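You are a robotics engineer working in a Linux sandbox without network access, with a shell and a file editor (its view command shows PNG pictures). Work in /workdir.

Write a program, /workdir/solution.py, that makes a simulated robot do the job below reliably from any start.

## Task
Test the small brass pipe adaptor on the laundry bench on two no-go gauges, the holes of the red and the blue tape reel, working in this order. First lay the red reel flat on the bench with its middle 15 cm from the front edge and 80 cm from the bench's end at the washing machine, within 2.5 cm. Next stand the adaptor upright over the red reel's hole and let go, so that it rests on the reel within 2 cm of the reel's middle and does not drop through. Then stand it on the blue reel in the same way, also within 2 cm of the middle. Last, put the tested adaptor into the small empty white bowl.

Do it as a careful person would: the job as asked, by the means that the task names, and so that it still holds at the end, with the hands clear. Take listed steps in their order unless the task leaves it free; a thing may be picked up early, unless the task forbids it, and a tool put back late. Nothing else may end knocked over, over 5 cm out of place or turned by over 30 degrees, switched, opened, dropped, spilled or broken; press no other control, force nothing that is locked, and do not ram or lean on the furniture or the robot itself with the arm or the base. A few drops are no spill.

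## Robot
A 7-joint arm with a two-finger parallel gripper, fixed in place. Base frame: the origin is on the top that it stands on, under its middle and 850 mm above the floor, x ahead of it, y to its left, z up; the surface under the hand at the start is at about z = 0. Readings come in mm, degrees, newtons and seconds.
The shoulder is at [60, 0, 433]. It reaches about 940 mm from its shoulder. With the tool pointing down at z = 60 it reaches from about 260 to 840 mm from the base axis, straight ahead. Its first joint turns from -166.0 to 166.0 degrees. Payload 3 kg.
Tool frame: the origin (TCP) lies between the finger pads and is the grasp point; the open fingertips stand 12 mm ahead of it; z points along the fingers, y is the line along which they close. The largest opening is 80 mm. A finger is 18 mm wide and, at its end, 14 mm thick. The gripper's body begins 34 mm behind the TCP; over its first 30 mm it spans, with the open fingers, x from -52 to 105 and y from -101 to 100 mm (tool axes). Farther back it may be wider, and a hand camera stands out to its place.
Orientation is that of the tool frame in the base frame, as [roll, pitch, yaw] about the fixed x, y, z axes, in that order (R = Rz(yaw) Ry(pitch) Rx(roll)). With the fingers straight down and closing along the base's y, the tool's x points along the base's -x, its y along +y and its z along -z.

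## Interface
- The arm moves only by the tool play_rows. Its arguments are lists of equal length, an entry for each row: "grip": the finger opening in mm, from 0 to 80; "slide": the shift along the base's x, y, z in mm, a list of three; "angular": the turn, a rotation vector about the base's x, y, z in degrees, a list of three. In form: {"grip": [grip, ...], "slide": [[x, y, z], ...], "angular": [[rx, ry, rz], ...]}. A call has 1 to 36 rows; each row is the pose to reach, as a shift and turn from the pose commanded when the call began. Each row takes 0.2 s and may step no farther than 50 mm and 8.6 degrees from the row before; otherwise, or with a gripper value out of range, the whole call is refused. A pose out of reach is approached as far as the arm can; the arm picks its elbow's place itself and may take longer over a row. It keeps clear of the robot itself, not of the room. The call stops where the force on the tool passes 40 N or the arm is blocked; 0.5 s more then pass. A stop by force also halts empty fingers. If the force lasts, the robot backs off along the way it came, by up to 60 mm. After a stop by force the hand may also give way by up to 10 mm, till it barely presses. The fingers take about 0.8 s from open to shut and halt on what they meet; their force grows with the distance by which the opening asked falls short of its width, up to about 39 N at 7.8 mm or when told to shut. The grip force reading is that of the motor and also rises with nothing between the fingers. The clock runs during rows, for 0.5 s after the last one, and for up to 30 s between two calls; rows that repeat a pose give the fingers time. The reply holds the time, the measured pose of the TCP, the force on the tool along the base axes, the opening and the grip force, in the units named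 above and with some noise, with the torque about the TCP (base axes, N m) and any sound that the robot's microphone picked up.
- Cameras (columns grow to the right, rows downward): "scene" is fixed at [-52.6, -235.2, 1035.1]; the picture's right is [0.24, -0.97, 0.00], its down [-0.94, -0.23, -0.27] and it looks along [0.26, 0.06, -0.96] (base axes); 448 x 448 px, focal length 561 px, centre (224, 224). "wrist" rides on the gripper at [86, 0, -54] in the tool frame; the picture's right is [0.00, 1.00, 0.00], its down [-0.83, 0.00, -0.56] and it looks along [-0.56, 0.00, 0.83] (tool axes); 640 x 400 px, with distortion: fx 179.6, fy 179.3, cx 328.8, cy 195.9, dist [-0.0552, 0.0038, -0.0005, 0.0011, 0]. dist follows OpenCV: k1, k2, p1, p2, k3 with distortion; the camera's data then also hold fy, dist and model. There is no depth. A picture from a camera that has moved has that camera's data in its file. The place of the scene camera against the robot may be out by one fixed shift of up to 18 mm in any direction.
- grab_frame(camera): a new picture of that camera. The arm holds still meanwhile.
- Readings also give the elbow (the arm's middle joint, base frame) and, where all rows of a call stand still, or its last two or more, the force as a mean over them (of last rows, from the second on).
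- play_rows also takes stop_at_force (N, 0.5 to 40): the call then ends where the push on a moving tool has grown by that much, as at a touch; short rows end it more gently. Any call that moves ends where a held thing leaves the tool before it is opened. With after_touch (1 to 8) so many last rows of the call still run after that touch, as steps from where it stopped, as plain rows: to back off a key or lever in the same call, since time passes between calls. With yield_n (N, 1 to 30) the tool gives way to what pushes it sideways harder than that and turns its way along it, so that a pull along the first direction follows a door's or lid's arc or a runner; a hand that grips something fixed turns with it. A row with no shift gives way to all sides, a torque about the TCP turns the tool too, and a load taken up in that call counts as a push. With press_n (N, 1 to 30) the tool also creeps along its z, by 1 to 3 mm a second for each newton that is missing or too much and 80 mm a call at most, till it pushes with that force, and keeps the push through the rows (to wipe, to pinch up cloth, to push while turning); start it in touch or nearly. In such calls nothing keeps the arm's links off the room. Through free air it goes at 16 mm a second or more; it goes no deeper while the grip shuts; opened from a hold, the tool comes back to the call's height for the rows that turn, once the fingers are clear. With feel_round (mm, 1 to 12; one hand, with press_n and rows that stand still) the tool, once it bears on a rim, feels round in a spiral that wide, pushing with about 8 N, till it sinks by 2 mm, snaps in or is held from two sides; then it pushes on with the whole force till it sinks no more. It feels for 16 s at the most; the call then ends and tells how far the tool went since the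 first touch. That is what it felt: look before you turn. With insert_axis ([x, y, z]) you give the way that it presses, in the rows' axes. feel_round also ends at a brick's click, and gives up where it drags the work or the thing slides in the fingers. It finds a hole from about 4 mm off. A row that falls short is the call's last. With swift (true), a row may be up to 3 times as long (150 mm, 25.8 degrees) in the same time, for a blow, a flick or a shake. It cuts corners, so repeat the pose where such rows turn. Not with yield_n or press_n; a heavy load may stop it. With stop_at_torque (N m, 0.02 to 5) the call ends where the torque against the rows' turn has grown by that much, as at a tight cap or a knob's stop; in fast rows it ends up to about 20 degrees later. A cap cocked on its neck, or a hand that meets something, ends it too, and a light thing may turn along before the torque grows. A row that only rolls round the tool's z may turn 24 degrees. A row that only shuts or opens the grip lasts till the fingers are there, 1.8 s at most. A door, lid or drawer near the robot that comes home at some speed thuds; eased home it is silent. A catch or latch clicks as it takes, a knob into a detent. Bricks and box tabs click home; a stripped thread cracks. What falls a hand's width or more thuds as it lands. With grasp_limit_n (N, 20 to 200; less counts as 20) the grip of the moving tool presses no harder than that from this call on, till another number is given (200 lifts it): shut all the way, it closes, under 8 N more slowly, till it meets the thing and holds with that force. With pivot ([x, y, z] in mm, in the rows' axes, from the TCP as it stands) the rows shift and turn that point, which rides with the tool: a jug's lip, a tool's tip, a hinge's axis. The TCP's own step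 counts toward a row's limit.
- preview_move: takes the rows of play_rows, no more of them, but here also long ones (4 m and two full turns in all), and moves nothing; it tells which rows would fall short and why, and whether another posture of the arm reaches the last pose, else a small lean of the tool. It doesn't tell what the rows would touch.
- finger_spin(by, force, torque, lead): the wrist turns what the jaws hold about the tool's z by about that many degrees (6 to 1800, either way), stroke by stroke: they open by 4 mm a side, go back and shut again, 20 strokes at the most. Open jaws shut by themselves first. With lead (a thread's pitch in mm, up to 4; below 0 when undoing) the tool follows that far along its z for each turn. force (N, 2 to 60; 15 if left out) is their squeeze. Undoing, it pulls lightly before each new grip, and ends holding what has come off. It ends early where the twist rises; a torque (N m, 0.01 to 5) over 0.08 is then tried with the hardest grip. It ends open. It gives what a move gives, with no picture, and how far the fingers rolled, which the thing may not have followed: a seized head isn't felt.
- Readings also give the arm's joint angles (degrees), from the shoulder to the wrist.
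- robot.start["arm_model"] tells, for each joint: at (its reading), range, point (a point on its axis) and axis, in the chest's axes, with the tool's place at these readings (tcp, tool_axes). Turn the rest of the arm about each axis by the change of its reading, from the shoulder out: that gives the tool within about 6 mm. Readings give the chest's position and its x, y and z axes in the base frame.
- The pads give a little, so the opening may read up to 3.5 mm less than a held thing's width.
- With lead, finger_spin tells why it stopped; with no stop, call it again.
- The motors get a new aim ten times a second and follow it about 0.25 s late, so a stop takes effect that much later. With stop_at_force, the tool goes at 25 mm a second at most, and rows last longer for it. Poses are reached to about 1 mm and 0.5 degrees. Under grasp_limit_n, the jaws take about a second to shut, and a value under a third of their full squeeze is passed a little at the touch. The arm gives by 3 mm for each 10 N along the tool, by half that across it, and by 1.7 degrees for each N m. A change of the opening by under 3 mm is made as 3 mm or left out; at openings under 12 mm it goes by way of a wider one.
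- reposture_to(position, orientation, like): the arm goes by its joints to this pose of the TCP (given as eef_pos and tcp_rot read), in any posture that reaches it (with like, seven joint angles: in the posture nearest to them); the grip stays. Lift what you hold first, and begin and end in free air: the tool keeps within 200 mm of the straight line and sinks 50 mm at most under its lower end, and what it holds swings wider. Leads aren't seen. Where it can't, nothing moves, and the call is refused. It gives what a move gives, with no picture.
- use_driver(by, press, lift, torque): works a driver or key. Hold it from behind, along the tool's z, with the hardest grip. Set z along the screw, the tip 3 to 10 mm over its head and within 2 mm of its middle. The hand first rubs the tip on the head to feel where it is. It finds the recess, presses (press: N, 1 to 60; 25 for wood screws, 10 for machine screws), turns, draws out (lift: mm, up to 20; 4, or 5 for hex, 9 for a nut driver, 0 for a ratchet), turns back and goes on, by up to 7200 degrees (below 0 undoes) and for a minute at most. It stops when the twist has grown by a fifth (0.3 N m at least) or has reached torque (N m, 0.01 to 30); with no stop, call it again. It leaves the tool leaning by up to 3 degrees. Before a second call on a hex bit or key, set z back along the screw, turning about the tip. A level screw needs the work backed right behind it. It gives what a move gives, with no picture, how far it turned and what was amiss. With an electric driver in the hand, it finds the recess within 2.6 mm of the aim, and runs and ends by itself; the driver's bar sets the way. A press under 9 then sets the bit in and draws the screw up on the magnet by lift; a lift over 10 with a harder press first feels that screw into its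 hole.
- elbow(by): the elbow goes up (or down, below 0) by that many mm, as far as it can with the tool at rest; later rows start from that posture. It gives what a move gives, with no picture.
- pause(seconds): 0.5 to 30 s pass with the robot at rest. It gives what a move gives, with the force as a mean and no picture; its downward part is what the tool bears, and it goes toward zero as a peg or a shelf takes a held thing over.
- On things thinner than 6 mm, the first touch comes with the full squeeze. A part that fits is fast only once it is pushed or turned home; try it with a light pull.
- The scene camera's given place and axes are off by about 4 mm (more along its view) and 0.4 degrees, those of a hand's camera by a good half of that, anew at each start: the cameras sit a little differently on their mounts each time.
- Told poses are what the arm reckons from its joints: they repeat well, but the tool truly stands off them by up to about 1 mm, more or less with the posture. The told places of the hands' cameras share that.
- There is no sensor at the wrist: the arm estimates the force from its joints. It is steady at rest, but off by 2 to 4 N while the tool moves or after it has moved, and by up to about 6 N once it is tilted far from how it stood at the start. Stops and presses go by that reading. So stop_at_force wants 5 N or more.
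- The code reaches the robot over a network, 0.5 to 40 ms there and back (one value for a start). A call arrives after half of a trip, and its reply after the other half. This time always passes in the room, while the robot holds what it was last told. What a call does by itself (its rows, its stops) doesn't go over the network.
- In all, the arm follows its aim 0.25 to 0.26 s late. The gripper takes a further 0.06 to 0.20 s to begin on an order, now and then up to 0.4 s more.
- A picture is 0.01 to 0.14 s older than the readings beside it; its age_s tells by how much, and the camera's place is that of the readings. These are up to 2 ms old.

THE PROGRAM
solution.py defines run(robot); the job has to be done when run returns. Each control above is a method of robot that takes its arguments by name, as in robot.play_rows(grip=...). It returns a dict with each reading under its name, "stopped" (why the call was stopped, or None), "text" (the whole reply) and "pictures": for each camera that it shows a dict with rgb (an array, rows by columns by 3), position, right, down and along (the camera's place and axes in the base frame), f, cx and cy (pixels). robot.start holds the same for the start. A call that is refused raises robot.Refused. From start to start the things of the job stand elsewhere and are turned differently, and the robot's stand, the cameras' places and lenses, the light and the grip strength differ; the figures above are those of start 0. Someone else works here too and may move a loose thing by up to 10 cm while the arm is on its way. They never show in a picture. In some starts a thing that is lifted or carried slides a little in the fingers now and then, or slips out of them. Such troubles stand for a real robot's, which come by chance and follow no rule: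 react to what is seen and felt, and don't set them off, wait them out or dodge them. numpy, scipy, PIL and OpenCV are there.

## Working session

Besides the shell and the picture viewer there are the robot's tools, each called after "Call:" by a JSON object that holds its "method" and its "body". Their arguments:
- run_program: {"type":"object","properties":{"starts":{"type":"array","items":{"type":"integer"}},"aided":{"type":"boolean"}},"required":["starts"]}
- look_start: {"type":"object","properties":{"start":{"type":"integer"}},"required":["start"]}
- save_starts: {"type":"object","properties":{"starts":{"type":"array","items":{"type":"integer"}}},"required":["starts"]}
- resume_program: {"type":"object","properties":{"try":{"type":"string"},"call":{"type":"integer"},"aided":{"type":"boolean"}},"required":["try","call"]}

Start 0 reads:
time_s: 0.0
eef_pos: [151.3, 2.5, 497.6]
tcp_rot: [-179.7, -39.4, 178.8]
ft_force: [0.0, 0.0, 0.0]
moment: [0.0, 0.0, 0.0]
width: 80.1
finger_force: 0.1
joint angles: [0.1, -60.6, 0.0, 154.9, 0.6, 125.0, 1.4]
elbow: [-174.9, -1.0, 659.8]
chest position: [-0.1, 0.0, 433.0]
chest axes: [[1.0, 0.0, 0.0], [0.0, 1.0, 0.0], [0.0, 0.0, 1.0]]
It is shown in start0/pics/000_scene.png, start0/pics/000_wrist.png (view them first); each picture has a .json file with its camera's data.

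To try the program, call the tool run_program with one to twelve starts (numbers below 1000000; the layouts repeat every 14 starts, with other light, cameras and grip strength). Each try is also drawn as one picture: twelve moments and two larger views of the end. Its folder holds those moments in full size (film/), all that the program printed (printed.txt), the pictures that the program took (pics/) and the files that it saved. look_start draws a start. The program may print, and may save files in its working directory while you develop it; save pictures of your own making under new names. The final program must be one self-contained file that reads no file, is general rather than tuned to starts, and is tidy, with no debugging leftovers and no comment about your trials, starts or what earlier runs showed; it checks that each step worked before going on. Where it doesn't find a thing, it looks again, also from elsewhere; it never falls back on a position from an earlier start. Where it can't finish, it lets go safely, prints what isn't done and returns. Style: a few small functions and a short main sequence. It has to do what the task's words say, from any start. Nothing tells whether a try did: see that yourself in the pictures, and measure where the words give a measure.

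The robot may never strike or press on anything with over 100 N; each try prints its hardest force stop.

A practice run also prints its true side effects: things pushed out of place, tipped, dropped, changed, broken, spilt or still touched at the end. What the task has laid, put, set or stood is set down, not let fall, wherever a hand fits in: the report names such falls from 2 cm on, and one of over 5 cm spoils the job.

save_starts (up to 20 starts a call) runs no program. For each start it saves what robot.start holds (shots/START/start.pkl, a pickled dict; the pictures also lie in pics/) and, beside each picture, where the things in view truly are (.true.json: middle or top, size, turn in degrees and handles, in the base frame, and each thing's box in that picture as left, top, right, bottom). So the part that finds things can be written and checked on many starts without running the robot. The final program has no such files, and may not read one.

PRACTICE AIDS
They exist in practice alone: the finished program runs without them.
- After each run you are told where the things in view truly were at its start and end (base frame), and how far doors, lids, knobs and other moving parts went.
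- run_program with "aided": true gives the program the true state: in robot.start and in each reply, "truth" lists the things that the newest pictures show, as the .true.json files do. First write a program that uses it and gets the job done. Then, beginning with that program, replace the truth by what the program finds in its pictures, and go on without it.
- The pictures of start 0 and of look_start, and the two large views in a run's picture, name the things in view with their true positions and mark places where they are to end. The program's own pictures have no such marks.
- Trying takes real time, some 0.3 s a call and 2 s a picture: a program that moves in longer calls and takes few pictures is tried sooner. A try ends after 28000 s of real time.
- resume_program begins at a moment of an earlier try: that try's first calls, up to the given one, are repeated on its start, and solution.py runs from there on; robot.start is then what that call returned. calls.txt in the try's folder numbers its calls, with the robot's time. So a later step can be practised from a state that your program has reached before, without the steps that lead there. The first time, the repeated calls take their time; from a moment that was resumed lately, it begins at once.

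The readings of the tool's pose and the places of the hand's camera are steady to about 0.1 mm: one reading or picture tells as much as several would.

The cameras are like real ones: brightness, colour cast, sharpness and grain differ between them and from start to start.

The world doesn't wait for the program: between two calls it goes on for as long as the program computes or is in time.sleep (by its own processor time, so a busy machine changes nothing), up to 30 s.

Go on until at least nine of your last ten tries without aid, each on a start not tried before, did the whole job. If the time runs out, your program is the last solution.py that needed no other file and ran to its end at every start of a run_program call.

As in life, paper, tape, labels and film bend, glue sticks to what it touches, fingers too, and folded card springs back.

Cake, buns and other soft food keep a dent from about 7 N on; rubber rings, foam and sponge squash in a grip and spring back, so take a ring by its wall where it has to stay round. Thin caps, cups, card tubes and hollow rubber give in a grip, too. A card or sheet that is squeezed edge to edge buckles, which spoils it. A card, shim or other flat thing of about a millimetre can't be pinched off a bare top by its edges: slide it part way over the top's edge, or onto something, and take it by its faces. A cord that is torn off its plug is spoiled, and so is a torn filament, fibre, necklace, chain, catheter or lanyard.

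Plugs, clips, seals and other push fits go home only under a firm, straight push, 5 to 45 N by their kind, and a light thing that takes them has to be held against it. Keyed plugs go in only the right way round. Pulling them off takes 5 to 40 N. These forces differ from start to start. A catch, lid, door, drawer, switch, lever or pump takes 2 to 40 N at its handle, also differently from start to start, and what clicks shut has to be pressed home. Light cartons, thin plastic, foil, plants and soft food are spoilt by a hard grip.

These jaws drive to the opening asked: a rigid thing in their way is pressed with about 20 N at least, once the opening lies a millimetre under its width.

```bash
cd /workdir; ls -laR . | head -50; cat start0/pics/*.json
```

```text
.:
total 16
drwxr-xr-x  4 agent agent 4096 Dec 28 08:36 .
drwxr-xr-x 22 root  root  4096 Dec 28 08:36 ..
drwxr-xr-x  2 agent agent 4096 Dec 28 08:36 pics
drwxr-xr-x  3 agent agent 4096 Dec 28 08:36 start0

./pics:
total 8
drwxr-xr-x 2 agent agent 4096 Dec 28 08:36 .
drwxr-xr-x 4 agent agent 4096 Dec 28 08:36 ..

./start0:
total 12
drwxr-xr-x 3 agent agent 4096 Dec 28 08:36 .
drwxr-xr-x 4 agent agent 4096 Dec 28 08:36 ..
drwxr-xr-x 2 agent agent 4096 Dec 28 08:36 pics

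./start0/pics:
total 688
drwxr-xr-x 2 agent agent   4096 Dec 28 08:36 .
drwxr-xr-x 3 agent agent   4096 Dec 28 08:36 ..
-rw-r--r-- 1 agent agent    197 Jan  1  1970 000_scene.json
-rw-r--r-- 1 agent agent 300125 Jan  1  1970 000_scene.png
-rw-r--r-- 1 agent agent    273 Jan  1  1970 000_wrist.json
-rw-r--r-- 1 agent agent 381423 Jan  1  1970 000_wrist.png
{"position": [-52.6, -235.2, 1035.1], "right": [0.2354, -0.9719, 0.0], "down": [-0.9356, -0.2266, -0.2709], "along": [0.2632, 0.0638, -0.9626], "f": 561.4, "cx": 224.0, "cy": 224.0, "age_s": 0.078}{"position": [119.7, 3.5, 595.1], "right": [0.0187, 0.9998, -0.004], "down": [0.9956, -0.019, -0.0919], "along": [-0.092, -0.0022, -0.9957], "f": 179.6, "cx": 328.8, "cy": 195.9, "fy": 179.3, "dist": [-0.0552, 0.0038, -0.0005, 0.0011, 0], "model": "radial", "age_s": 0.096}
```

View /workdir/start0/pics/000_scene.png

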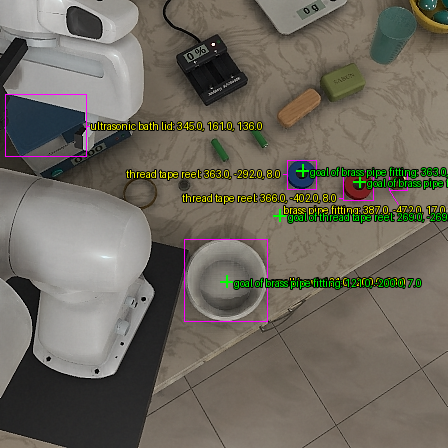

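View /workdir/start0/pics/000_wrist.png

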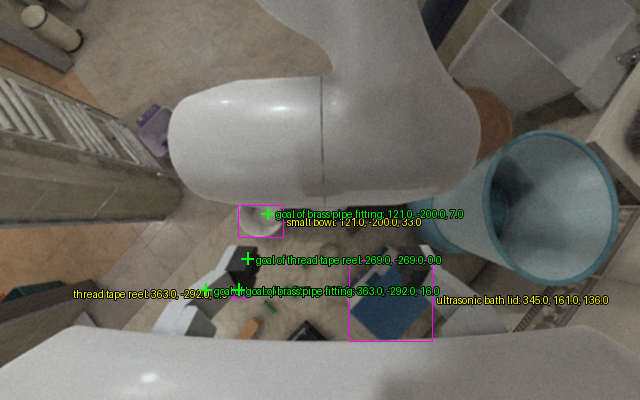

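Call:
{"method": "save_starts", "body": {"starts": [0,1,2,3,4,5,6,7,8,9,10,11,12,13,14,15,16,17,18,19]}}

```text
shots/0: start.pkl, pics/000_scene.true.json, pics/000_wrist.true.json
shots/1: start.pkl, pics/000_scene.true.json, pics/000_wrist.true.json
shots/2: start.pkl, pics/000_scene.true.json, pics/000_wrist.true.json
shots/3: start.pkl, pics/000_scene.true.json, pics/000_wrist.true.json
shots/4: start.pkl, pics/000_scene.true.json, pics/000_wrist.true.json
shots/5: start.pkl, pics/000_scene.true.json, pics/000_wrist.true.json
shots/6: start.pkl, pics/000_scene.true.json, pics/000_wrist.true.json
shots/7: start.pkl, pics/000_scene.true.json, pics/000_wrist.true.json
shots/8: start.pkl, pics/000_scene.true.json, pics/000_wrist.true.json
shots/9: start.pkl, pics/000_scene.true.json, pics/000_wrist.true.json
shots/10: start.pkl, pics/000_scene.true.json, pics/000_wrist.true.json
shots/11: start.pkl, pics/000_scene.true.json, pics/000_wrist.true.json
shots/12: start.pkl, pics/000_scene.true.json, pics/000_wrist.true.json
shots/13: start.pkl, pics/000_scene.true.json, pics/000_wrist.true.json
shots/14: start.pkl, pics/000_scene.true.json, pics/000_wrist.true.json
shots/15: start.pkl, pics/000_scene.true.json, pics/000_wrist.true.json
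shots/16: start.pkl, pics/000_scene.true.json, pics/000_wrist.true.json
shots/17: start.pkl, pics/000_scene.true.json, pics/000_wrist.true.json
shots/18: start.pkl, pics/000_scene.true.json, pics/000_wrist.true.json
shots/19: start.pkl, pics/000_scene.true.json, pics/000_wrist.true.json
```

```bash
cd /workdir; ls -R shots | head -40; nproc; free -g; python3 -c "import cv2,scipy,numpy,sys;print(cv2.__version__,scipy.__version__,numpy.__version__,sys.version)"; pip list 2>/dev/null
```

```text
shots:
0
1
10
11
12
13
14
15
16
17
18
19
2
3
4
5
6
7
8
9

shots/0:
pics
start.pkl

shots/0/pics:
000_scene.json
000_scene.png
000_scene.true.json
000_wrist.json
000_wrist.png
000_wrist.true.json

shots/1:
pics
start.pkl

shots/1/pics:
000_scene.json
2
               total        used        free      shared  buff/cache   available
Mem:               3           0           3           0           0           3
Swap:              0           0           0
4.12.0 1.16.1 2.3.5 3.13.15 (main, Aug  5 2026, 12:25:43) [GCC 15.3.0]
```

```bash
cd /workdir; cat shots/0/pics/000_scene.true.json; echo; cat shots/0/pics/000_wrist.true.json; echo; python3 -c "
import pickle
d=pickle.load(open('shots/0/start.pkl','rb'))
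for k,v in d.items():
    if k!='pictures': print(k,':',v)
for k,v in d['pictures'].items(): print(k,{a:(b if a!='rgb' else b.shape) for a,b in v.items()})
"
python3 -c "
from PIL import Image
for g in range(2):
  im=Image.new('RGB',(448*4,448*2))
  for i in range(8):
    im.paste(Image.open(f'shots/{g*8+i}/pics/000_scene.png'),(448*(i%4),448*(i//4)))
  im.save(f'pics/sc{g}.png')
"
```

```text
{"time_s": 0.0, "things": [{"name": "thread tape reel", "centre": [366.0, -402.0, 8.0], "size": [54.0, 54.0, 15.0], "yaw": -129.0, "tilt": 0, "foot_top_z": [0.0, 15.0], "box": [343, 171, 373, 200]}, {"name": "laundry bench", "top": [442.0, -131.0, 0.0], "size": [1500.0, 700.0], "yaw": -45.0}, {"name": "brass pipe fitting", "centre": [387.0, -472.0, 17.0], "size": [31.0, 27.0, 34.0], "yaw": -46.0, "tilt": 0, "foot_top_z": [0.0, 34.0], "box": [389, 174, 407, 190]}, {"name": "thread tape reel", "centre": [363.0, -292.0, 8.0], "size": [54.0, 54.0, 15.0], "yaw": 136.0, "tilt": 0, "foot_top_z": [0.0, 15.0], "box": [287, 160, 316, 189]}, {"name": "small bowl", "centre": [121.0, -200.0, 33.0], "size": [136.0, 133.0, 66.0], "yaw": 87.0, "tilt": 0, "foot_top_z": [0.0, 66.0], "box": [184, 239, 267, 321]}, {"name": "ultrasonic bath lid", "centre": [345.0, 161.0, 136.0], "handles": [[289.0, 105.0, 136.0]], "moves": "turns", "axis": [-0.71, 0.71, 0.0], "pivot": [396.0, 212.0, 137.0], "now": -0.0, "shut_open": [0.0, 105.0], "box": [5, 94, 86, 156]}]}
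{"time_s": 0.0, "things": [{"name": "thread tape reel", "centre": [366.0, -402.0, 8.0], "size": [54.0, 54.0, 15.0], "yaw": -129.0, "tilt": 0, "foot_top_z": [0.0, 15.0]}, {"name": "laundry bench", "top": [442.0, -131.0, 0.0], "size": [1500.0, 700.0], "yaw": -45.0}, {"name": "brass pipe fitting", "centre": [387.0, -472.0, 17.0], "size": [31.0, 27.0, 34.0], "yaw": -46.0, "tilt": 0, "foot_top_z": [0.0, 34.0]}, {"name": "thread tape reel", "centre": [363.0, -292.0, 8.0], "size": [54.0, 54.0, 15.0], "yaw": 136.0, "tilt": 0, "foot_top_z": [0.0, 15.0], "box": [234, 289, 249, 298]}, {"name": "small bowl", "centre": [121.0, -200.0, 33.0], "size": [136.0, 133.0, 66.0], "yaw": 87.0, "tilt": 0, "foot_top_z": [0.0, 66.0], "box": [238, 205, 283, 237]}, {"name": "ultrasonic bath lid", "centre": [345.0, 161.0, 136.0], "handles": [[289.0, 105.0, 136.0]], "moves": "turns", "axis": [-0.71, 0.71, 0.0], "pivot": [396.0, 212.0, 137.0], "now": -0.0, "shut_open": [0.0, 105.0], "box": [349, 260, 432, 341]}]}
stopped : None
text : time_s: 0.0
eef_pos: [151.3, 2.5, 497.6]
tcp_rot: [-179.7, -39.4, 178.8]
ft_force: [0.0, 0.0, 0.0]
moment: [0.0, 0.0, 0.0]
width: 80.1
finger_force: 0.1
joint angles: [0.1, -60.6, 0.0, 154.9, 0.6, 125.0, 1.4]
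elbow: [-174.9, -1.0, 659.8]
chest position: [-0.1, 0.0, 433.0]
chest axes: [[1.0, 0.0, 0.0], [0.0, 1.0, 0.0], [0.0, 0.0, 1.0]]
time_s : 0.0
eef_pos : [151.3, 2.5, 497.6]
tcp_rot : [-179.7, -39.4, 178.8]
ft_force : [0.0, 0.0, 0.0]
moment : [0.0, 0.0, 0.0]
width : 80.1
finger_force : 0.1
joint angles : [0.1, -60.6, 0.0, 154.9, 0.6, 125.0, 1.4]
elbow : [-174.9, -1.0, 659.8]
chest position : [-0.1, 0.0, 433.0]
chest axes : [[1.0, 0.0, 0.0], [0.0, 1.0, 0.0], [0.0, 0.0, 1.0]]
arm_model : {'at': [0.13, -60.55, -0.04, 154.89, 0.61, 125.03, 1.4], 'range': [[-164.0, 164.0], [-99.0, 99.0], [-164.0, 164.0], [6.0, 174.0], [-164.0, 164.0], [-33.0, 179.0], [-209.0, 119.0]], 'point': [[60.0, 0.0, 0.0], [60.0, 0.0, 0.0], [-215.2, -0.6, 155.4], [-174.6, -0.6, 227.2], [214.5, 0.1, 280.4], [214.5, 0.1, 280.4], [214.7, 1.7, 141.9]], 'axis': [[0.0, 0.0, 1.0], [-0.0023, 1.0, 0.0], [-0.8708, -0.002, 0.4916], [-0.002, 1.0, 0.0006], [0.9971, 0.002, -0.0757], [-0.0012, 0.9999, 0.0113], [-0.6343, 0.008, -0.773]], 'slides': [False, False, False, False, False, False, False], 'tcp': [151.3, 2.5, 64.6], 'tool_axes': [[-0.7729, 0.0163, 0.6344], [0.0177, 0.9998, -0.0042], [-0.6343, 0.008, -0.773]]}
scene {'position': array([ -52.6, -235.2, 1035.1]), 'right': array([ 0.2354, -0.9719,  0.    ]), 'down': array([-0.9356, -0.2266, -0.2709]), 'along': array([ 0.2632,  0.0638, -0.9626]), 'f': 561.4, 'cx': 224.0, 'cy': 224.0, 'age_s': 0.078, 'rgb': (448, 448, 3)}
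wrist {'position': array([119.7,   3.5, 595.1]), 'right': array([ 0.0187,  0.9998, -0.004 ]), 'down': array([ 0.9956, -0.019 , -0.0919]), 'along': array([-0.092 , -0.0022, -0.9957]), 'f': 179.6, 'cx': 328.8, 'cy': 195.9, 'fy': 179.3, 'dist': array([-0.0552,  0.0038, -0.0005,  0.0011,  0.    ]), 'model': 'radial', 'age_s': 0.096, 'rgb': (400, 640, 3)}
```

View /workdir/pics/sc0.png

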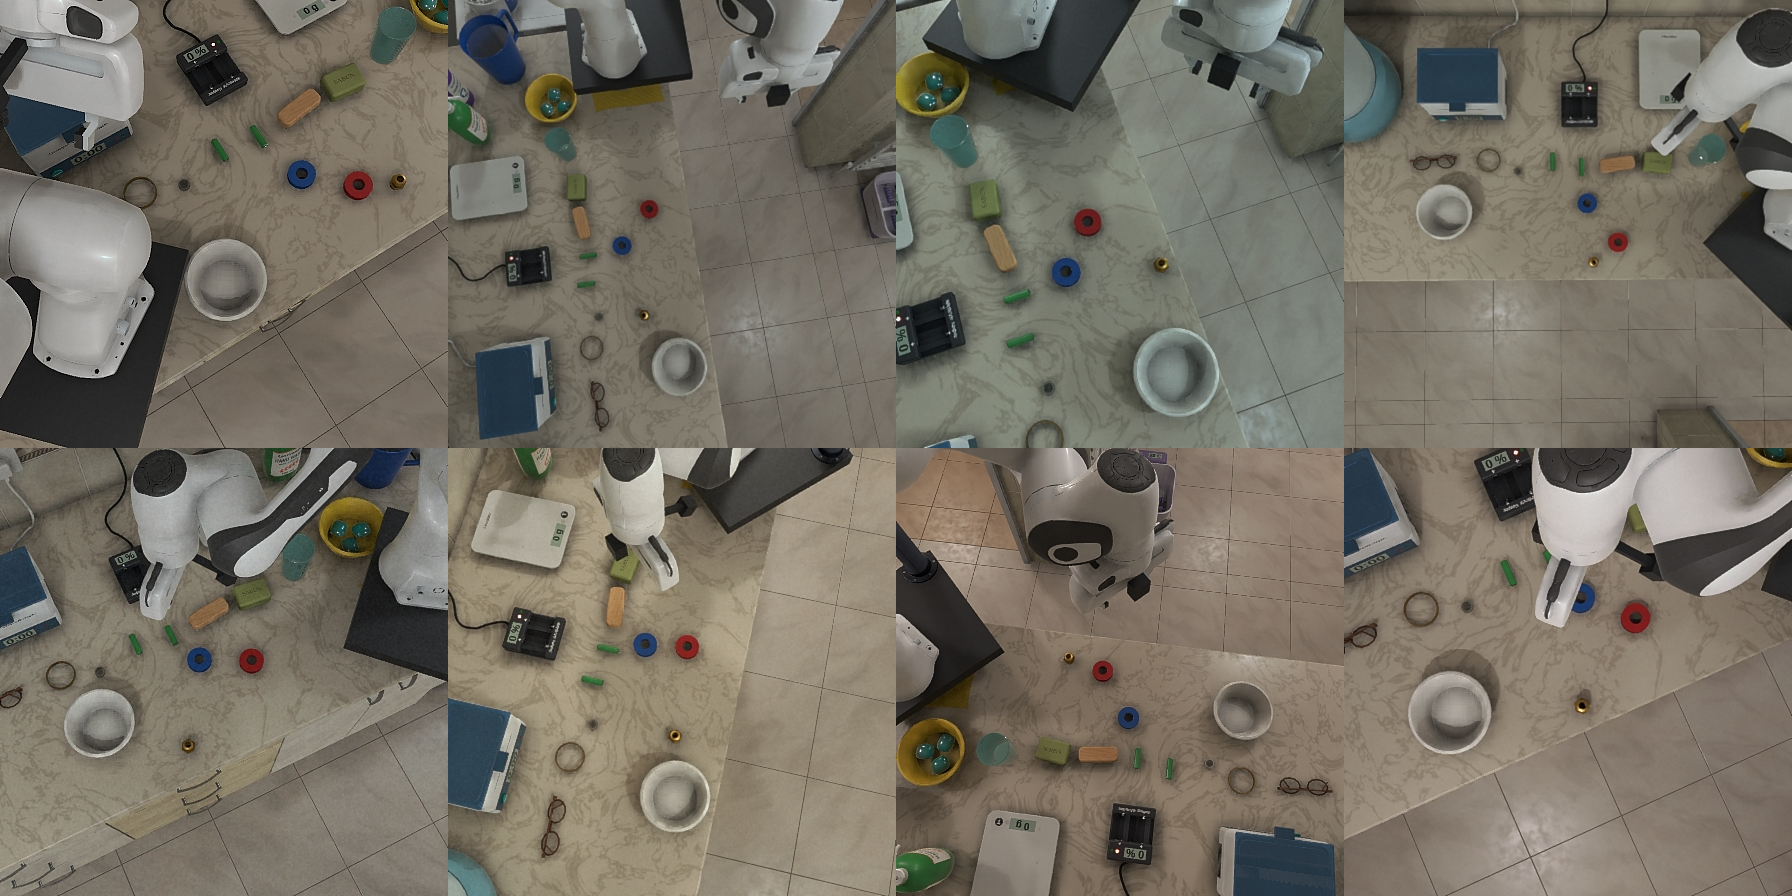

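View /workdir/pics/sc1.png

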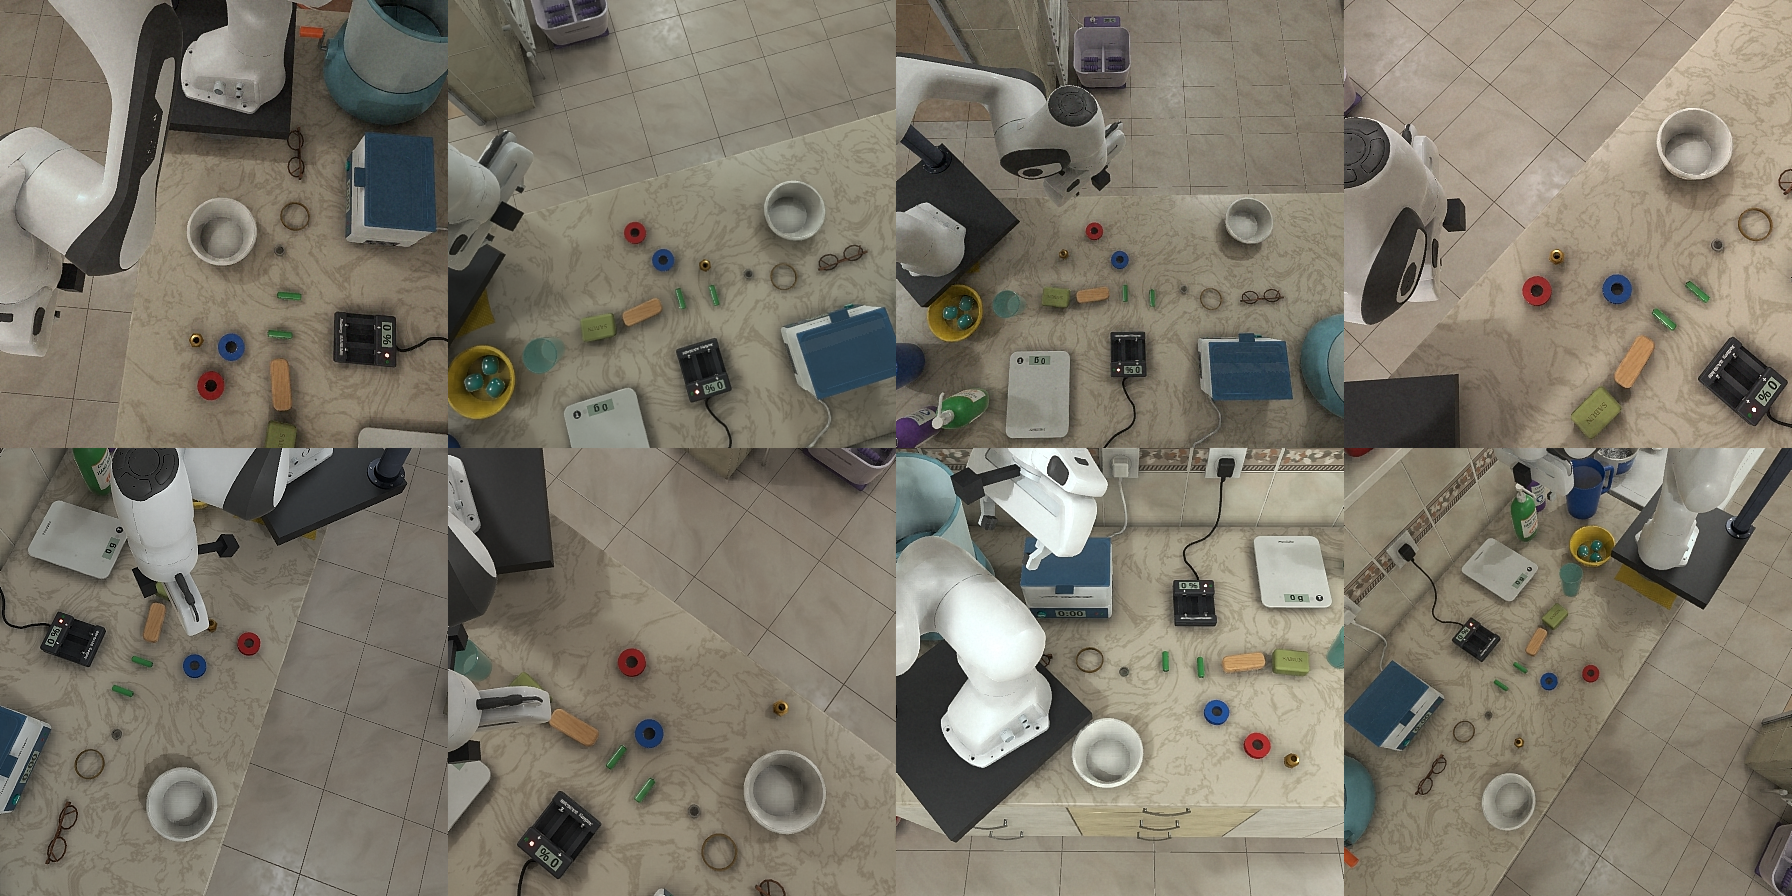

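```bash
cd /workdir; python3 -c "
from PIL import Image
for g in range(2):
  im=Image.new('RGB',(640*3,400*3))
  for i in range(9):
    im.paste(Image.open(f'shots/{g*9+i}/pics/000_wrist.png'),(640*(i%3),400*(i//3)))
  im.save(f'pics/wr{g}.png')
"
cat > lay.py <<'E'
import json,pickle,numpy as np
for s in range(20):
    d=pickle.load(open(f'shots/{s}/start.pkl','rb'))
    th=json.load(open(f'shots/{s}/pics/000_scene.true.json'))['things']+json.load(open(f'shots/{s}/pics/000_wrist.true.json'))['things']
    b=[t for t in th if t['name']=='laundry bench'][0]
    a=np.radians(b['yaw']);R=np.array([[np.cos(a),-np.sin(a)],[np.sin(a),np.cos(a)]])
    f=lambda p:(R.T@(np.array(p[:2])-b['top'][:2])).round()
    seen=set();o=[]
    for t in th:
        k=(t['name'],str(t.get('centre')))
        if k in seen or 'centre' not in t: continue
        seen.add(k);o.append(f"{t['name'].split()[-1]} {f(t['centre'])} r{np.hypot(*t['centre'][:2]):.0f} z{t['centre'][2]:.0f}")
    print(s,b['top'],b['yaw'],b['size'],'base',f([0,0]),'eef',d['eef_pos'],d['tcp_rot'],'\n    ',o, d['pictures']['scene']['position'],d['pictures']['scene']['f'],d['pictures']['wrist']['f'])
E
python3 lay.py
```

```text
0 [442.0, -131.0, 0.0] -45.0 [1500.0, 700.0] base [-405. -220.] eef [151.3, 2.5, 497.6] [-179.7, -39.4, 178.8] 
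     ['reel [ 138. -245.] r544 z8', 'fitting [ 202. -280.] r610 z17', 'reel [  58. -170.] r466 z8', 'bowl [-178. -276.] r234 z33', 'lid [-275.  138.] r381 z136'] [ -52.6 -235.2 1035.1] 561.4 179.6
1 [645.0, -220.0, 0.0] 180.0 [1500.0, 700.0] base [ 645. -220.] eef [387.7, 308.4, 376.2] [180.0, 0.0, 180.0] 
     ['reel [ 140. -253.] r506 z8', 'fitting [-158. -198.] r803 z17', 'reel [  45. -160.] r603 z8', 'bowl [-297. -274.] r944 z33'] [ 733.8   68.6 1043.1] 357.4 179.6
2 [576.0, 265.0, 0.0] -135.0 [1500.0, 700.0] base [ 595. -220.] eef [130.5, 483.4, 324.9] [180.0, 0.0, 179.9] 
     ['reel [ 127. -229.] r467 z8', 'fitting [  -3. -334.] r608 z17', 'reel [  45. -160.] r553 z8', 'bowl [-192. -287.] r790 z33'] [591.7 546.3 947.8] 501.7 179.6
3 [576.0, 265.0, 0.0] -135.0 [1500.0, 700.0] base [ 595. -220.] eef [404.3, 137.7, 359.7] [-179.8, -0.1, -179.9] 
     ['reel [ 127. -267.] r470 z8', 'fitting [  59. -320.] r544 z17', 'reel [  45. -161.] r553 z8', 'bowl [-328. -185.] r923 z33', 'bar [235. -49.] r398 z15', 'cup [355. -30.] r306 z49', 'brush [124. -55.] r498 z17', 'pump [455. 220.] r462 z202', 'button [330. 124.] r435 z19', 'battery [ 30. -60.] r586 z7', 'charger [ 25. 110.] r658 z16', 'plug [ 85. 358.] r770 z210', 'scale [275. 210.] r536 z9', 'battery [-49. -45.] r667 z7'] [ 414.5  454.2 1062.8] 383.7 179.6
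4 [576.0, 265.0, 0.0] -135.0 [1500.0, 700.0] base [ 595. -220.] eef [468.9, 306.0, 342.1] [-180.0, 0.0, -180.0] 
     ['reel [ 163. -192.] r432 z8', 'fitting [ -41. -307.] r642 z17', 'reel [  62. -140.] r538 z8', 'bowl [-185. -194.] r780 z33', 'brush [124. -55.] r498 z17', 'battery [ 30. -60.] r586 z7', 'battery [-49. -45.] r667 z7', 'bar [235. -49.] r398 z15', 'ring [-145.  -70.] r755 z4', 'charger [ 25. 110.] r658 z16', 'cup [355. -30.] r306 z49', 'bangle [-226.  -40.] r840 z4'] [ 236.2  748.8 1280.1] 615.4 179.6
5 [576.0, 265.0, 0.0] -135.0 [1500.0, 700.0] base [ 595. -220.] eef [400.2, 278.0, 360.7] [-179.9, -0.1, 179.9] 
     ['reel [  74. -234.] r521 z8', 'fitting [-133. -253.] r728 z17', 'reel [  58. -140.] r543 z8', 'bowl [-260. -281.] r856 z33', 'brush [124. -55.] r498 z17', 'battery [ 30. -60.] r586 z7', 'bar [235. -49.] r398 z15', 'battery [-49. -45.] r667 z7', 'cup [355. -30.] r306 z49', 'charger [ 25. 110.] r658 z16', 'ring [-145.  -70.] r755 z4'] [ 603.1  713.7 1323.6] 606.8 179.6
6 [612.0, 301.0, 0.0] -135.0 [1500.0, 700.0] base [ 646. -220.] eef [306.0, 460.4, 339.8] [-179.9, 0.0, 180.0] 
     ['reel [ 146. -270.] r502 z8', 'fitting [ 236. -290.] r415 z17', 'reel [  64. -156.] r585 z8', 'bowl [-206. -199.] r852 z33', 'brush [126. -55.] r545 z17', 'battery [ 32. -60.] r634 z7', 'bar [235. -50.] r444 z15'] [ 595.9  222.7 1010.8] 396.9 179.6
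7 [576.0, 265.0, 0.0] -135.0 [1500.0, 700.0] base [ 595. -220.] eef [441.5, 343.9, 329.5] [-180.0, 0.0, 179.9] 
     ['reel [ 130. -218.] r465 z8', 'fitting [ -26. -325.] r630 z17', 'reel [  53. -142.] r547 z8', 'bowl [-240. -242.] r835 z33', 'brush [124. -55.] r498 z17', 'battery [ 30. -60.] r586 z7', 'battery [-49. -45.] r667 z7', 'ring [-145.  -70.] r755 z4', 'bar [235. -49.] r398 z15', 'charger [ 25. 110.] r658 z16', 'bangle [-226.  -40.] r840 z4', 'cup [355. -30.] r306 z49'] [ 382.6  528.6 1008. ] 543.4 179.6
8 [220.0, -505.0, 0.0] -90.0 [1500.0, 700.0] base [-505. -220.] eef [-196.8, -501.8, 315.0] [179.9, 0.0, 180.0] 
     ['reel [ 141. -191.] r647 z8', 'fitting [  57. -228.] r562 z17', 'reel [  64. -157.] r572 z8', 'bowl [-163. -196.] r343 z33'] [  41.5 -569.3  970. ] 453.9 179.6
9 [612.0, 301.0, 0.0] -135.0 [1500.0, 700.0] base [ 646. -220.] eef [225.5, 306.2, 372.2] [-179.9, -0.1, 179.9] 
     ['reel [  94. -244.] r552 z8', 'fitting [ -47. -120.] r700 z17', 'reel [  45. -160.] r603 z8', 'bowl [-284. -182.] r930 z33', 'cup [356. -30.] r346 z49', 'bar [235. -50.] r444 z15', 'brush [126. -55.] r545 z17'] [ 522.5  325.2 1021.2] 413.4 179.6
10 [576.0, 265.0, 0.0] -135.0 [1500.0, 700.0] base [ 595. -220.] eef [291.2, 395.7, 344.1] [180.0, 0.0, -179.9] 
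     ['reel [ 122. -251.] r473 z8', 'fitting [ 215. -178.] r382 z17', 'reel [  45. -161.] r553 z8', 'bowl [-342. -265.] r937 z33', 'brush [124. -55.] r498 z17', 'battery [ 30. -60.] r586 z7', 'bar [235. -49.] r398 z15', 'battery [-49. -45.] r667 z7'] [ 545.   235.5 1082.4] 352.9 179.6
11 [576.0, 265.0, 0.0] -135.0 [1500.0, 700.0] base [ 595. -220.] eef [165.5, 408.4, 304.9] [-180.0, 0.0, -180.0] 
     ['reel [ 144. -270.] r453 z8', 'fitting [  74. -283.] r525 z17', 'reel [  45. -161.] r553 z8', 'bowl [-255. -225.] r849 z33', 'brush [124. -55.] r498 z17'] [ 344.   223.  1005.4] 533.6 179.6
12 [612.0, 301.0, 0.0] -135.0 [1500.0, 700.0] base [ 646. -220.] eef [437.6, 349.1, 334.0] [-180.0, 0.0, 180.0] 
     ['reel [ 156. -280.] r494 z8', 'fitting [ 165. -182.] r482 z17', 'reel [  62. -179.] r586 z8', 'bowl [-231. -265.] r878 z33', 'brush [126. -55.] r545 z17', 'battery [ 32. -60.] r634 z7', 'bar [235. -50.] r444 z15', 'battery [-49. -45.] r716 z7', 'cup [356. -30.] r346 z49', 'ring [-145.  -70.] r805 z4', 'charger [ 25. 110.] r703 z16'] [499.3 674.4 990.2] 436.8 179.6
13 [576.0, 265.0, 0.0] -135.0 [1500.0, 700.0] base [ 595. -220.] eef [459.8, 156.6, 351.9] [180.0, 0.1, 180.0] 
     ['reel [ 118. -220.] r477 z8', 'fitting [-161. -320.] r762 z17', 'reel [   8. -132.] r593 z8', 'bowl [-247. -195.] r843 z33', 'brush [124. -55.] r498 z17', 'bar [235. -49.] r398 z15', 'cup [355. -30.] r306 z49', 'battery [ 30. -60.] r586 z7', 'charger [ 25. 110.] r658 z16', 'plug [ 85. 358.] r770 z210', 'button [330. 124.] r435 z19', 'pump [455. 220.] r462 z202', 'battery [-49. -45.] r667 z7', 'scale [275. 210.] r536 z9', 'cord [ 59. 298.] r745 z44'] [ 550.   392.2 1024.4] 528.4 179.6
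14 [442.0, -131.0, 0.0] -45.0 [1500.0, 700.0] base [-405. -220.] eef [151.2, 2.7, 497.2] [-179.6, -39.4, 178.8] 
     ['reel [ 138. -245.] r544 z8', 'fitting [ 202. -280.] r610 z17', 'reel [  58. -170.] r466 z8', 'bowl [-178. -276.] r234 z33', 'lid [-275.  138.] r381 z136'] [ -55.8 -416.4 1011. ] 483.0 179.6
15 [645.0, -220.0, 0.0] 180.0 [1500.0, 700.0] base [ 645. -220.] eef [293.8, -296.0, 380.5] [180.0, 0.0, -180.0] 
     ['reel [ 140. -253.] r506 z8', 'fitting [-158. -198.] r803 z17', 'reel [  45. -160.] r603 z8', 'bowl [-297. -274.] r944 z33', 'pump [455. 220.] r479 z202', 'cup [355. -30.] r347 z49', 'dispenser [455. 230.] r488 z87', 'button [330. 124.] r466 z19', 'scale [275. 210.] r567 z9', 'capsule [500.  16.] r277 z14', 'bar [235. -50.] r444 z15', 'bowl [515. -10.] r247 z26', 'capsule [500. -36.] r234 z14', 'plug [ 85. 358.] r805 z210', 'capsule [545. -10.] r233 z14'] [ 810.8  144.2 1060.4] 345.9 179.6
16 [576.0, 265.0, 0.0] -135.0 [1500.0, 700.0] base [ 595. -220.] eef [519.8, 158.8, 287.1] [-179.9, 0.0, 180.0] 
     ['reel [ 127. -229.] r467 z8', 'fitting [  -2. -334.] r608 z17', 'reel [  45. -161.] r553 z8', 'bowl [-192. -287.] r790 z33', 'brush [124. -55.] r498 z17', 'charger [ 25. 110.] r658 z16', 'battery [ 30. -60.] r586 z7', 'bar [235. -49.] r398 z15', 'plug [ 85. 358.] r770 z210', 'battery [-49. -45.] r667 z7', 'cup [355. -30.] r306 z49', 'button [330. 124.] r435 z19', 'scale [275. 210.] r536 z9', 'cord [ 59. 298.] r745 z44', 'ring [-145.  -70.] r755 z4'] [ 379.   425.5 1042.2] 482.0 179.6
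17 [576.0, 265.0, 0.0] -135.0 [1500.0, 700.0] base [ 595. -220.] eef [7.0, 423.3, 312.8] [180.0, 0.0, 180.0] 
     ['reel [ 127. -267.] r470 z8', 'fitting [  59. -320.] r544 z17', 'reel [  45. -161.] r553 z8', 'bowl [-328. -185.] r923 z33'] [ 276.3  498.1 1049.9] 409.1 179.6
18 [576.0, 265.0, 0.0] -135.0 [1500.0, 700.0] base [ 595. -220.] eef [150.3, 495.7, 359.8] [-180.0, 0.0, 180.0] 
     ['reel [ 163. -192.] r432 z8', 'fitting [ -41. -307.] r642 z17', 'reel [  62. -140.] r538 z8', 'bowl [-185. -194.] r780 z33'] [357.9 602.2 976.1] 522.2 179.6
19 [576.0, 265.0, 0.0] -135.0 [1500.0, 700.0] base [ 595. -220.] eef [108.9, 422.9, 351.0] [-180.0, 0.0, 180.0] 
     ['reel [  74. -233.] r521 z8', 'fitting [-133. -253.] r728 z17', 'reel [  58. -140.] r543 z8', 'bowl [-260. -281.] r856 z33'] [181.6 385.4 977.8] 521.2 179.6
```

View /workdir/pics/wr0.png

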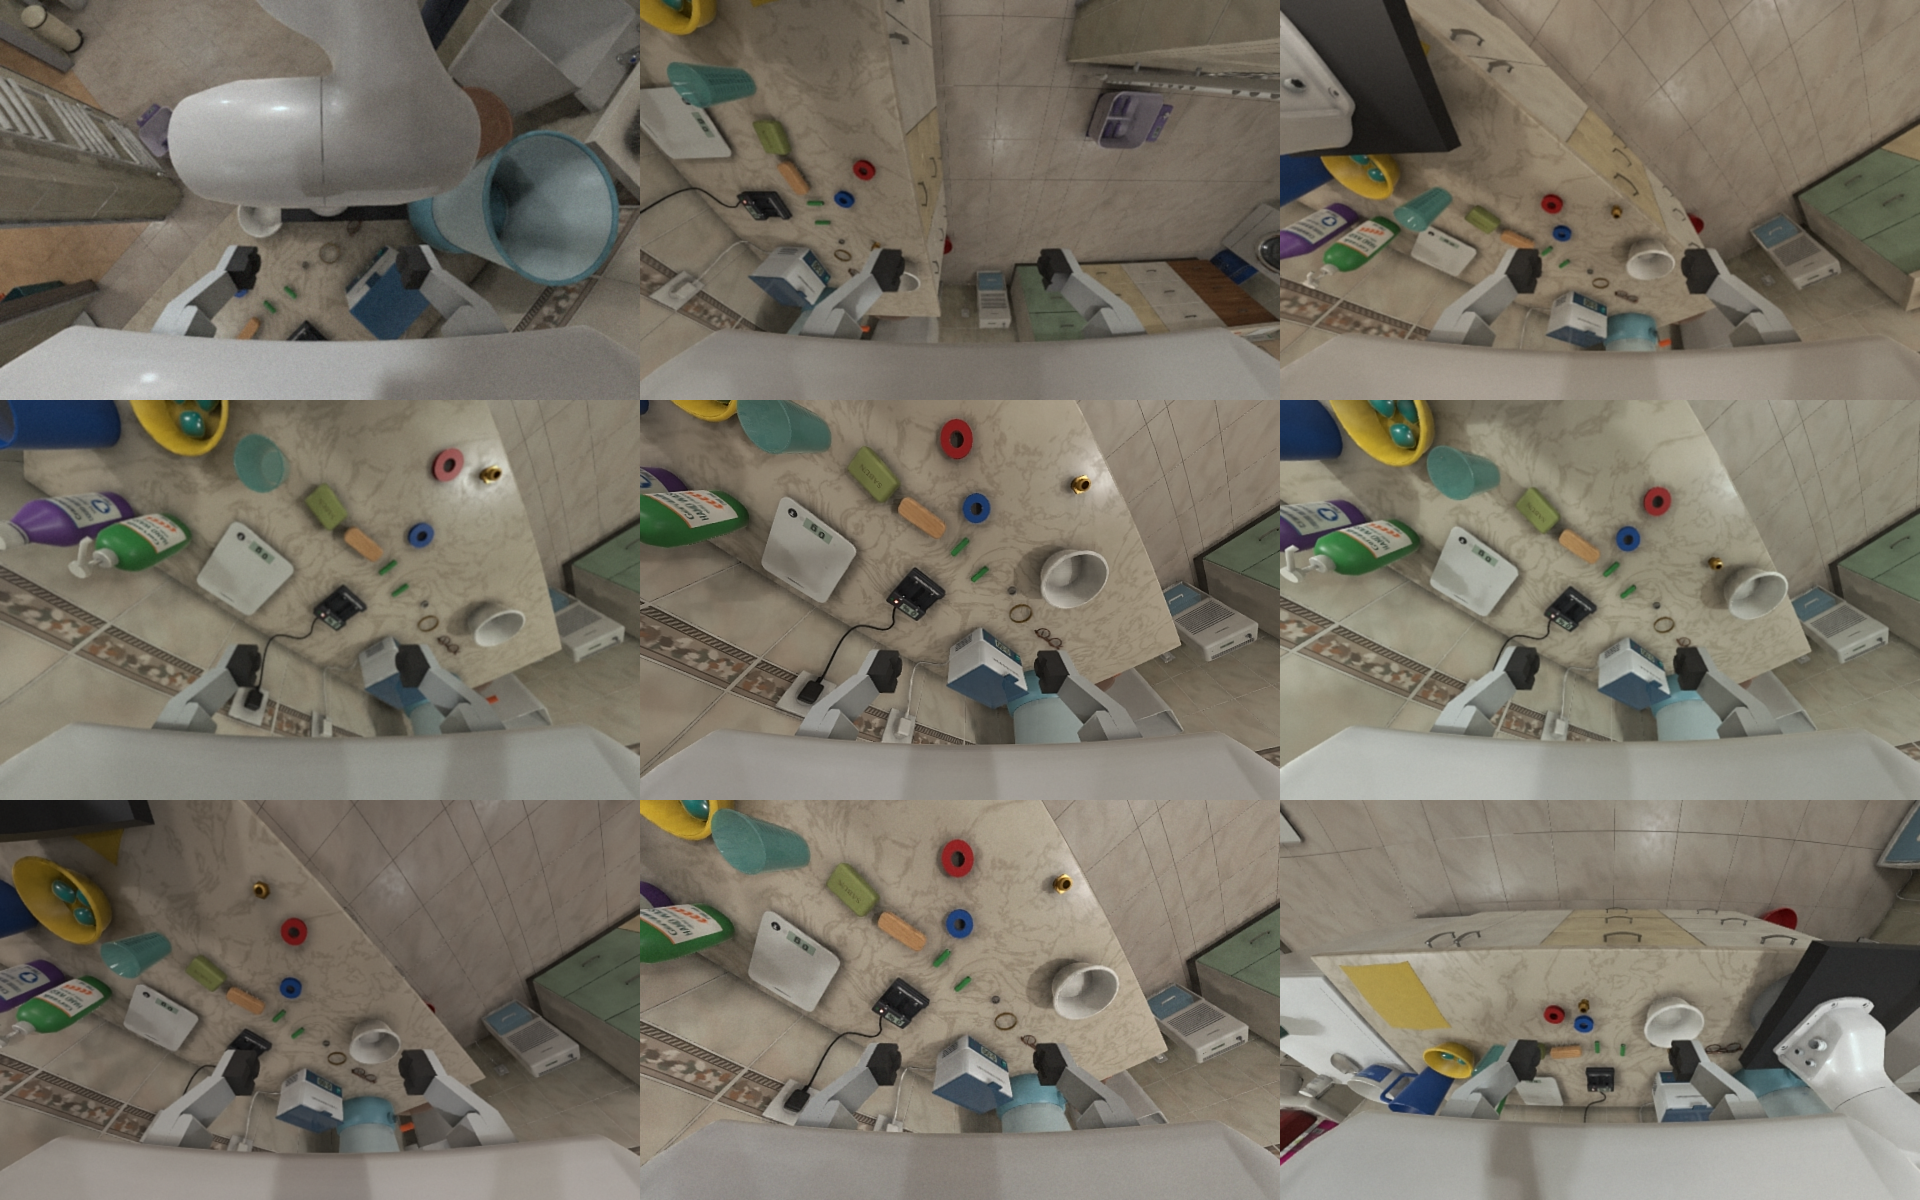

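Call:
{"method": "look_start", "body": {"start": 8}}

```text
time_s: 0.0
eef_pos: [-196.8, -501.8, 315.0]
tcp_rot: [179.9, 0.0, 180.0]
ft_force: [0.0, 0.0, 0.0]
moment: [0.0, 0.0, 0.0]
width: 80.0
finger_force: 0.0
joint angles: [-116.4, 10.9, -0.7, 122.7, 0.2, 46.4, -117.2]
elbow: [-3.8, -126.0, 728.0]
chest position: [-0.1, 0.1, 432.8]
chest axes: [[1.0, -0.0002, 0.0], [0.0002, 1.0, 0.0], [0.0, 0.0, 1.0]]
pictures: runs/002_start8/pics/000_scene.png, runs/002_start8/pics/000_wrist.png
```

```bash
cd /workdir; cat > dev.py <<'E'
import json,pickle,numpy as np,cv2
def load(s):
    d=pickle.load(open(f'shots/{s}/start.pkl','rb'))
    th=json.load(open(f'shots/{s}/pics/000_scene.true.json'))['things']+json.load(open(f'shots/{s}/pics/000_wrist.true.json'))['things']
    return d,th
def bench(th):
    b=[t for t in th if t['name']=='laundry bench'][0]
    a=np.radians(b['yaw']);R=np.array([[np.cos(a),-np.sin(a)],[np.sin(a),np.cos(a)]])
    return np.array(b['top'][:2]),R
def project(pic,P):
    d=P-np.array(pic['position'])
    z=d@np.array(pic['along']);zz=np.maximum(z,1e-3)
    x=d@np.array(pic['right'])/zz;y=d@np.array(pic['down'])/zz
    ok=z>1
    if 'dist' in pic:
        k1,k2,p1,p2,k3=pic['dist'];r2=x*x+y*y;ok&=r2<9
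        g=1+k1*r2+k2*r2**2+k3*r2**3
        x,y=x*g+2*p1*x*y+p2*(r2+2*x*x),y*g+p1*(r2+2*y*y)+2*p2*x*y
    u=pic['f']*x+pic['cx'];v=pic.get('fy',pic['f'])*y+pic['cy']
    return np.where(ok,u,-1e4),np.where(ok,v,-1e4)
def ortho(pic,c,R,xr=(-1000,1300),yr=(-600,500),res=2,z=0):
    X,Y=np.meshgrid(np.arange(xr[0],xr[1],res),np.arange(yr[1],yr[0],-res))
    P=np.stack([X,Y],-1)@R.T+c
    P=np.concatenate([P,np.full(X.shape+(1,),z)],-1)
    u,v=project(pic,P)
    return cv2.remap(pic['rgb'],(u-.5).astype('f4'),(v-.5).astype('f4'),cv2.INTER_LINEAR)
E
python3 -c "
from dev import *
from PIL import Image
rows=[]
for s,cam in [(8,'wrist'),(1,'scene'),(4,'wrist'),(15,'wrist'),(15,'scene'),(10,'scene')]:
    d,th=load(s);c,R=bench(th)
    o=ortho(d['pictures'][cam],c,R,xr=(-900,1000)).copy()
    cv2.rectangle(o,(75,75),(825,425),(255,0,255),1)
    rows.append(o)
Image.fromarray(np.vstack([np.hstack(rows[i:i+2]) for i in (0,2,4)])).save('pics/o.png')
"
```

```text
(no output)
```

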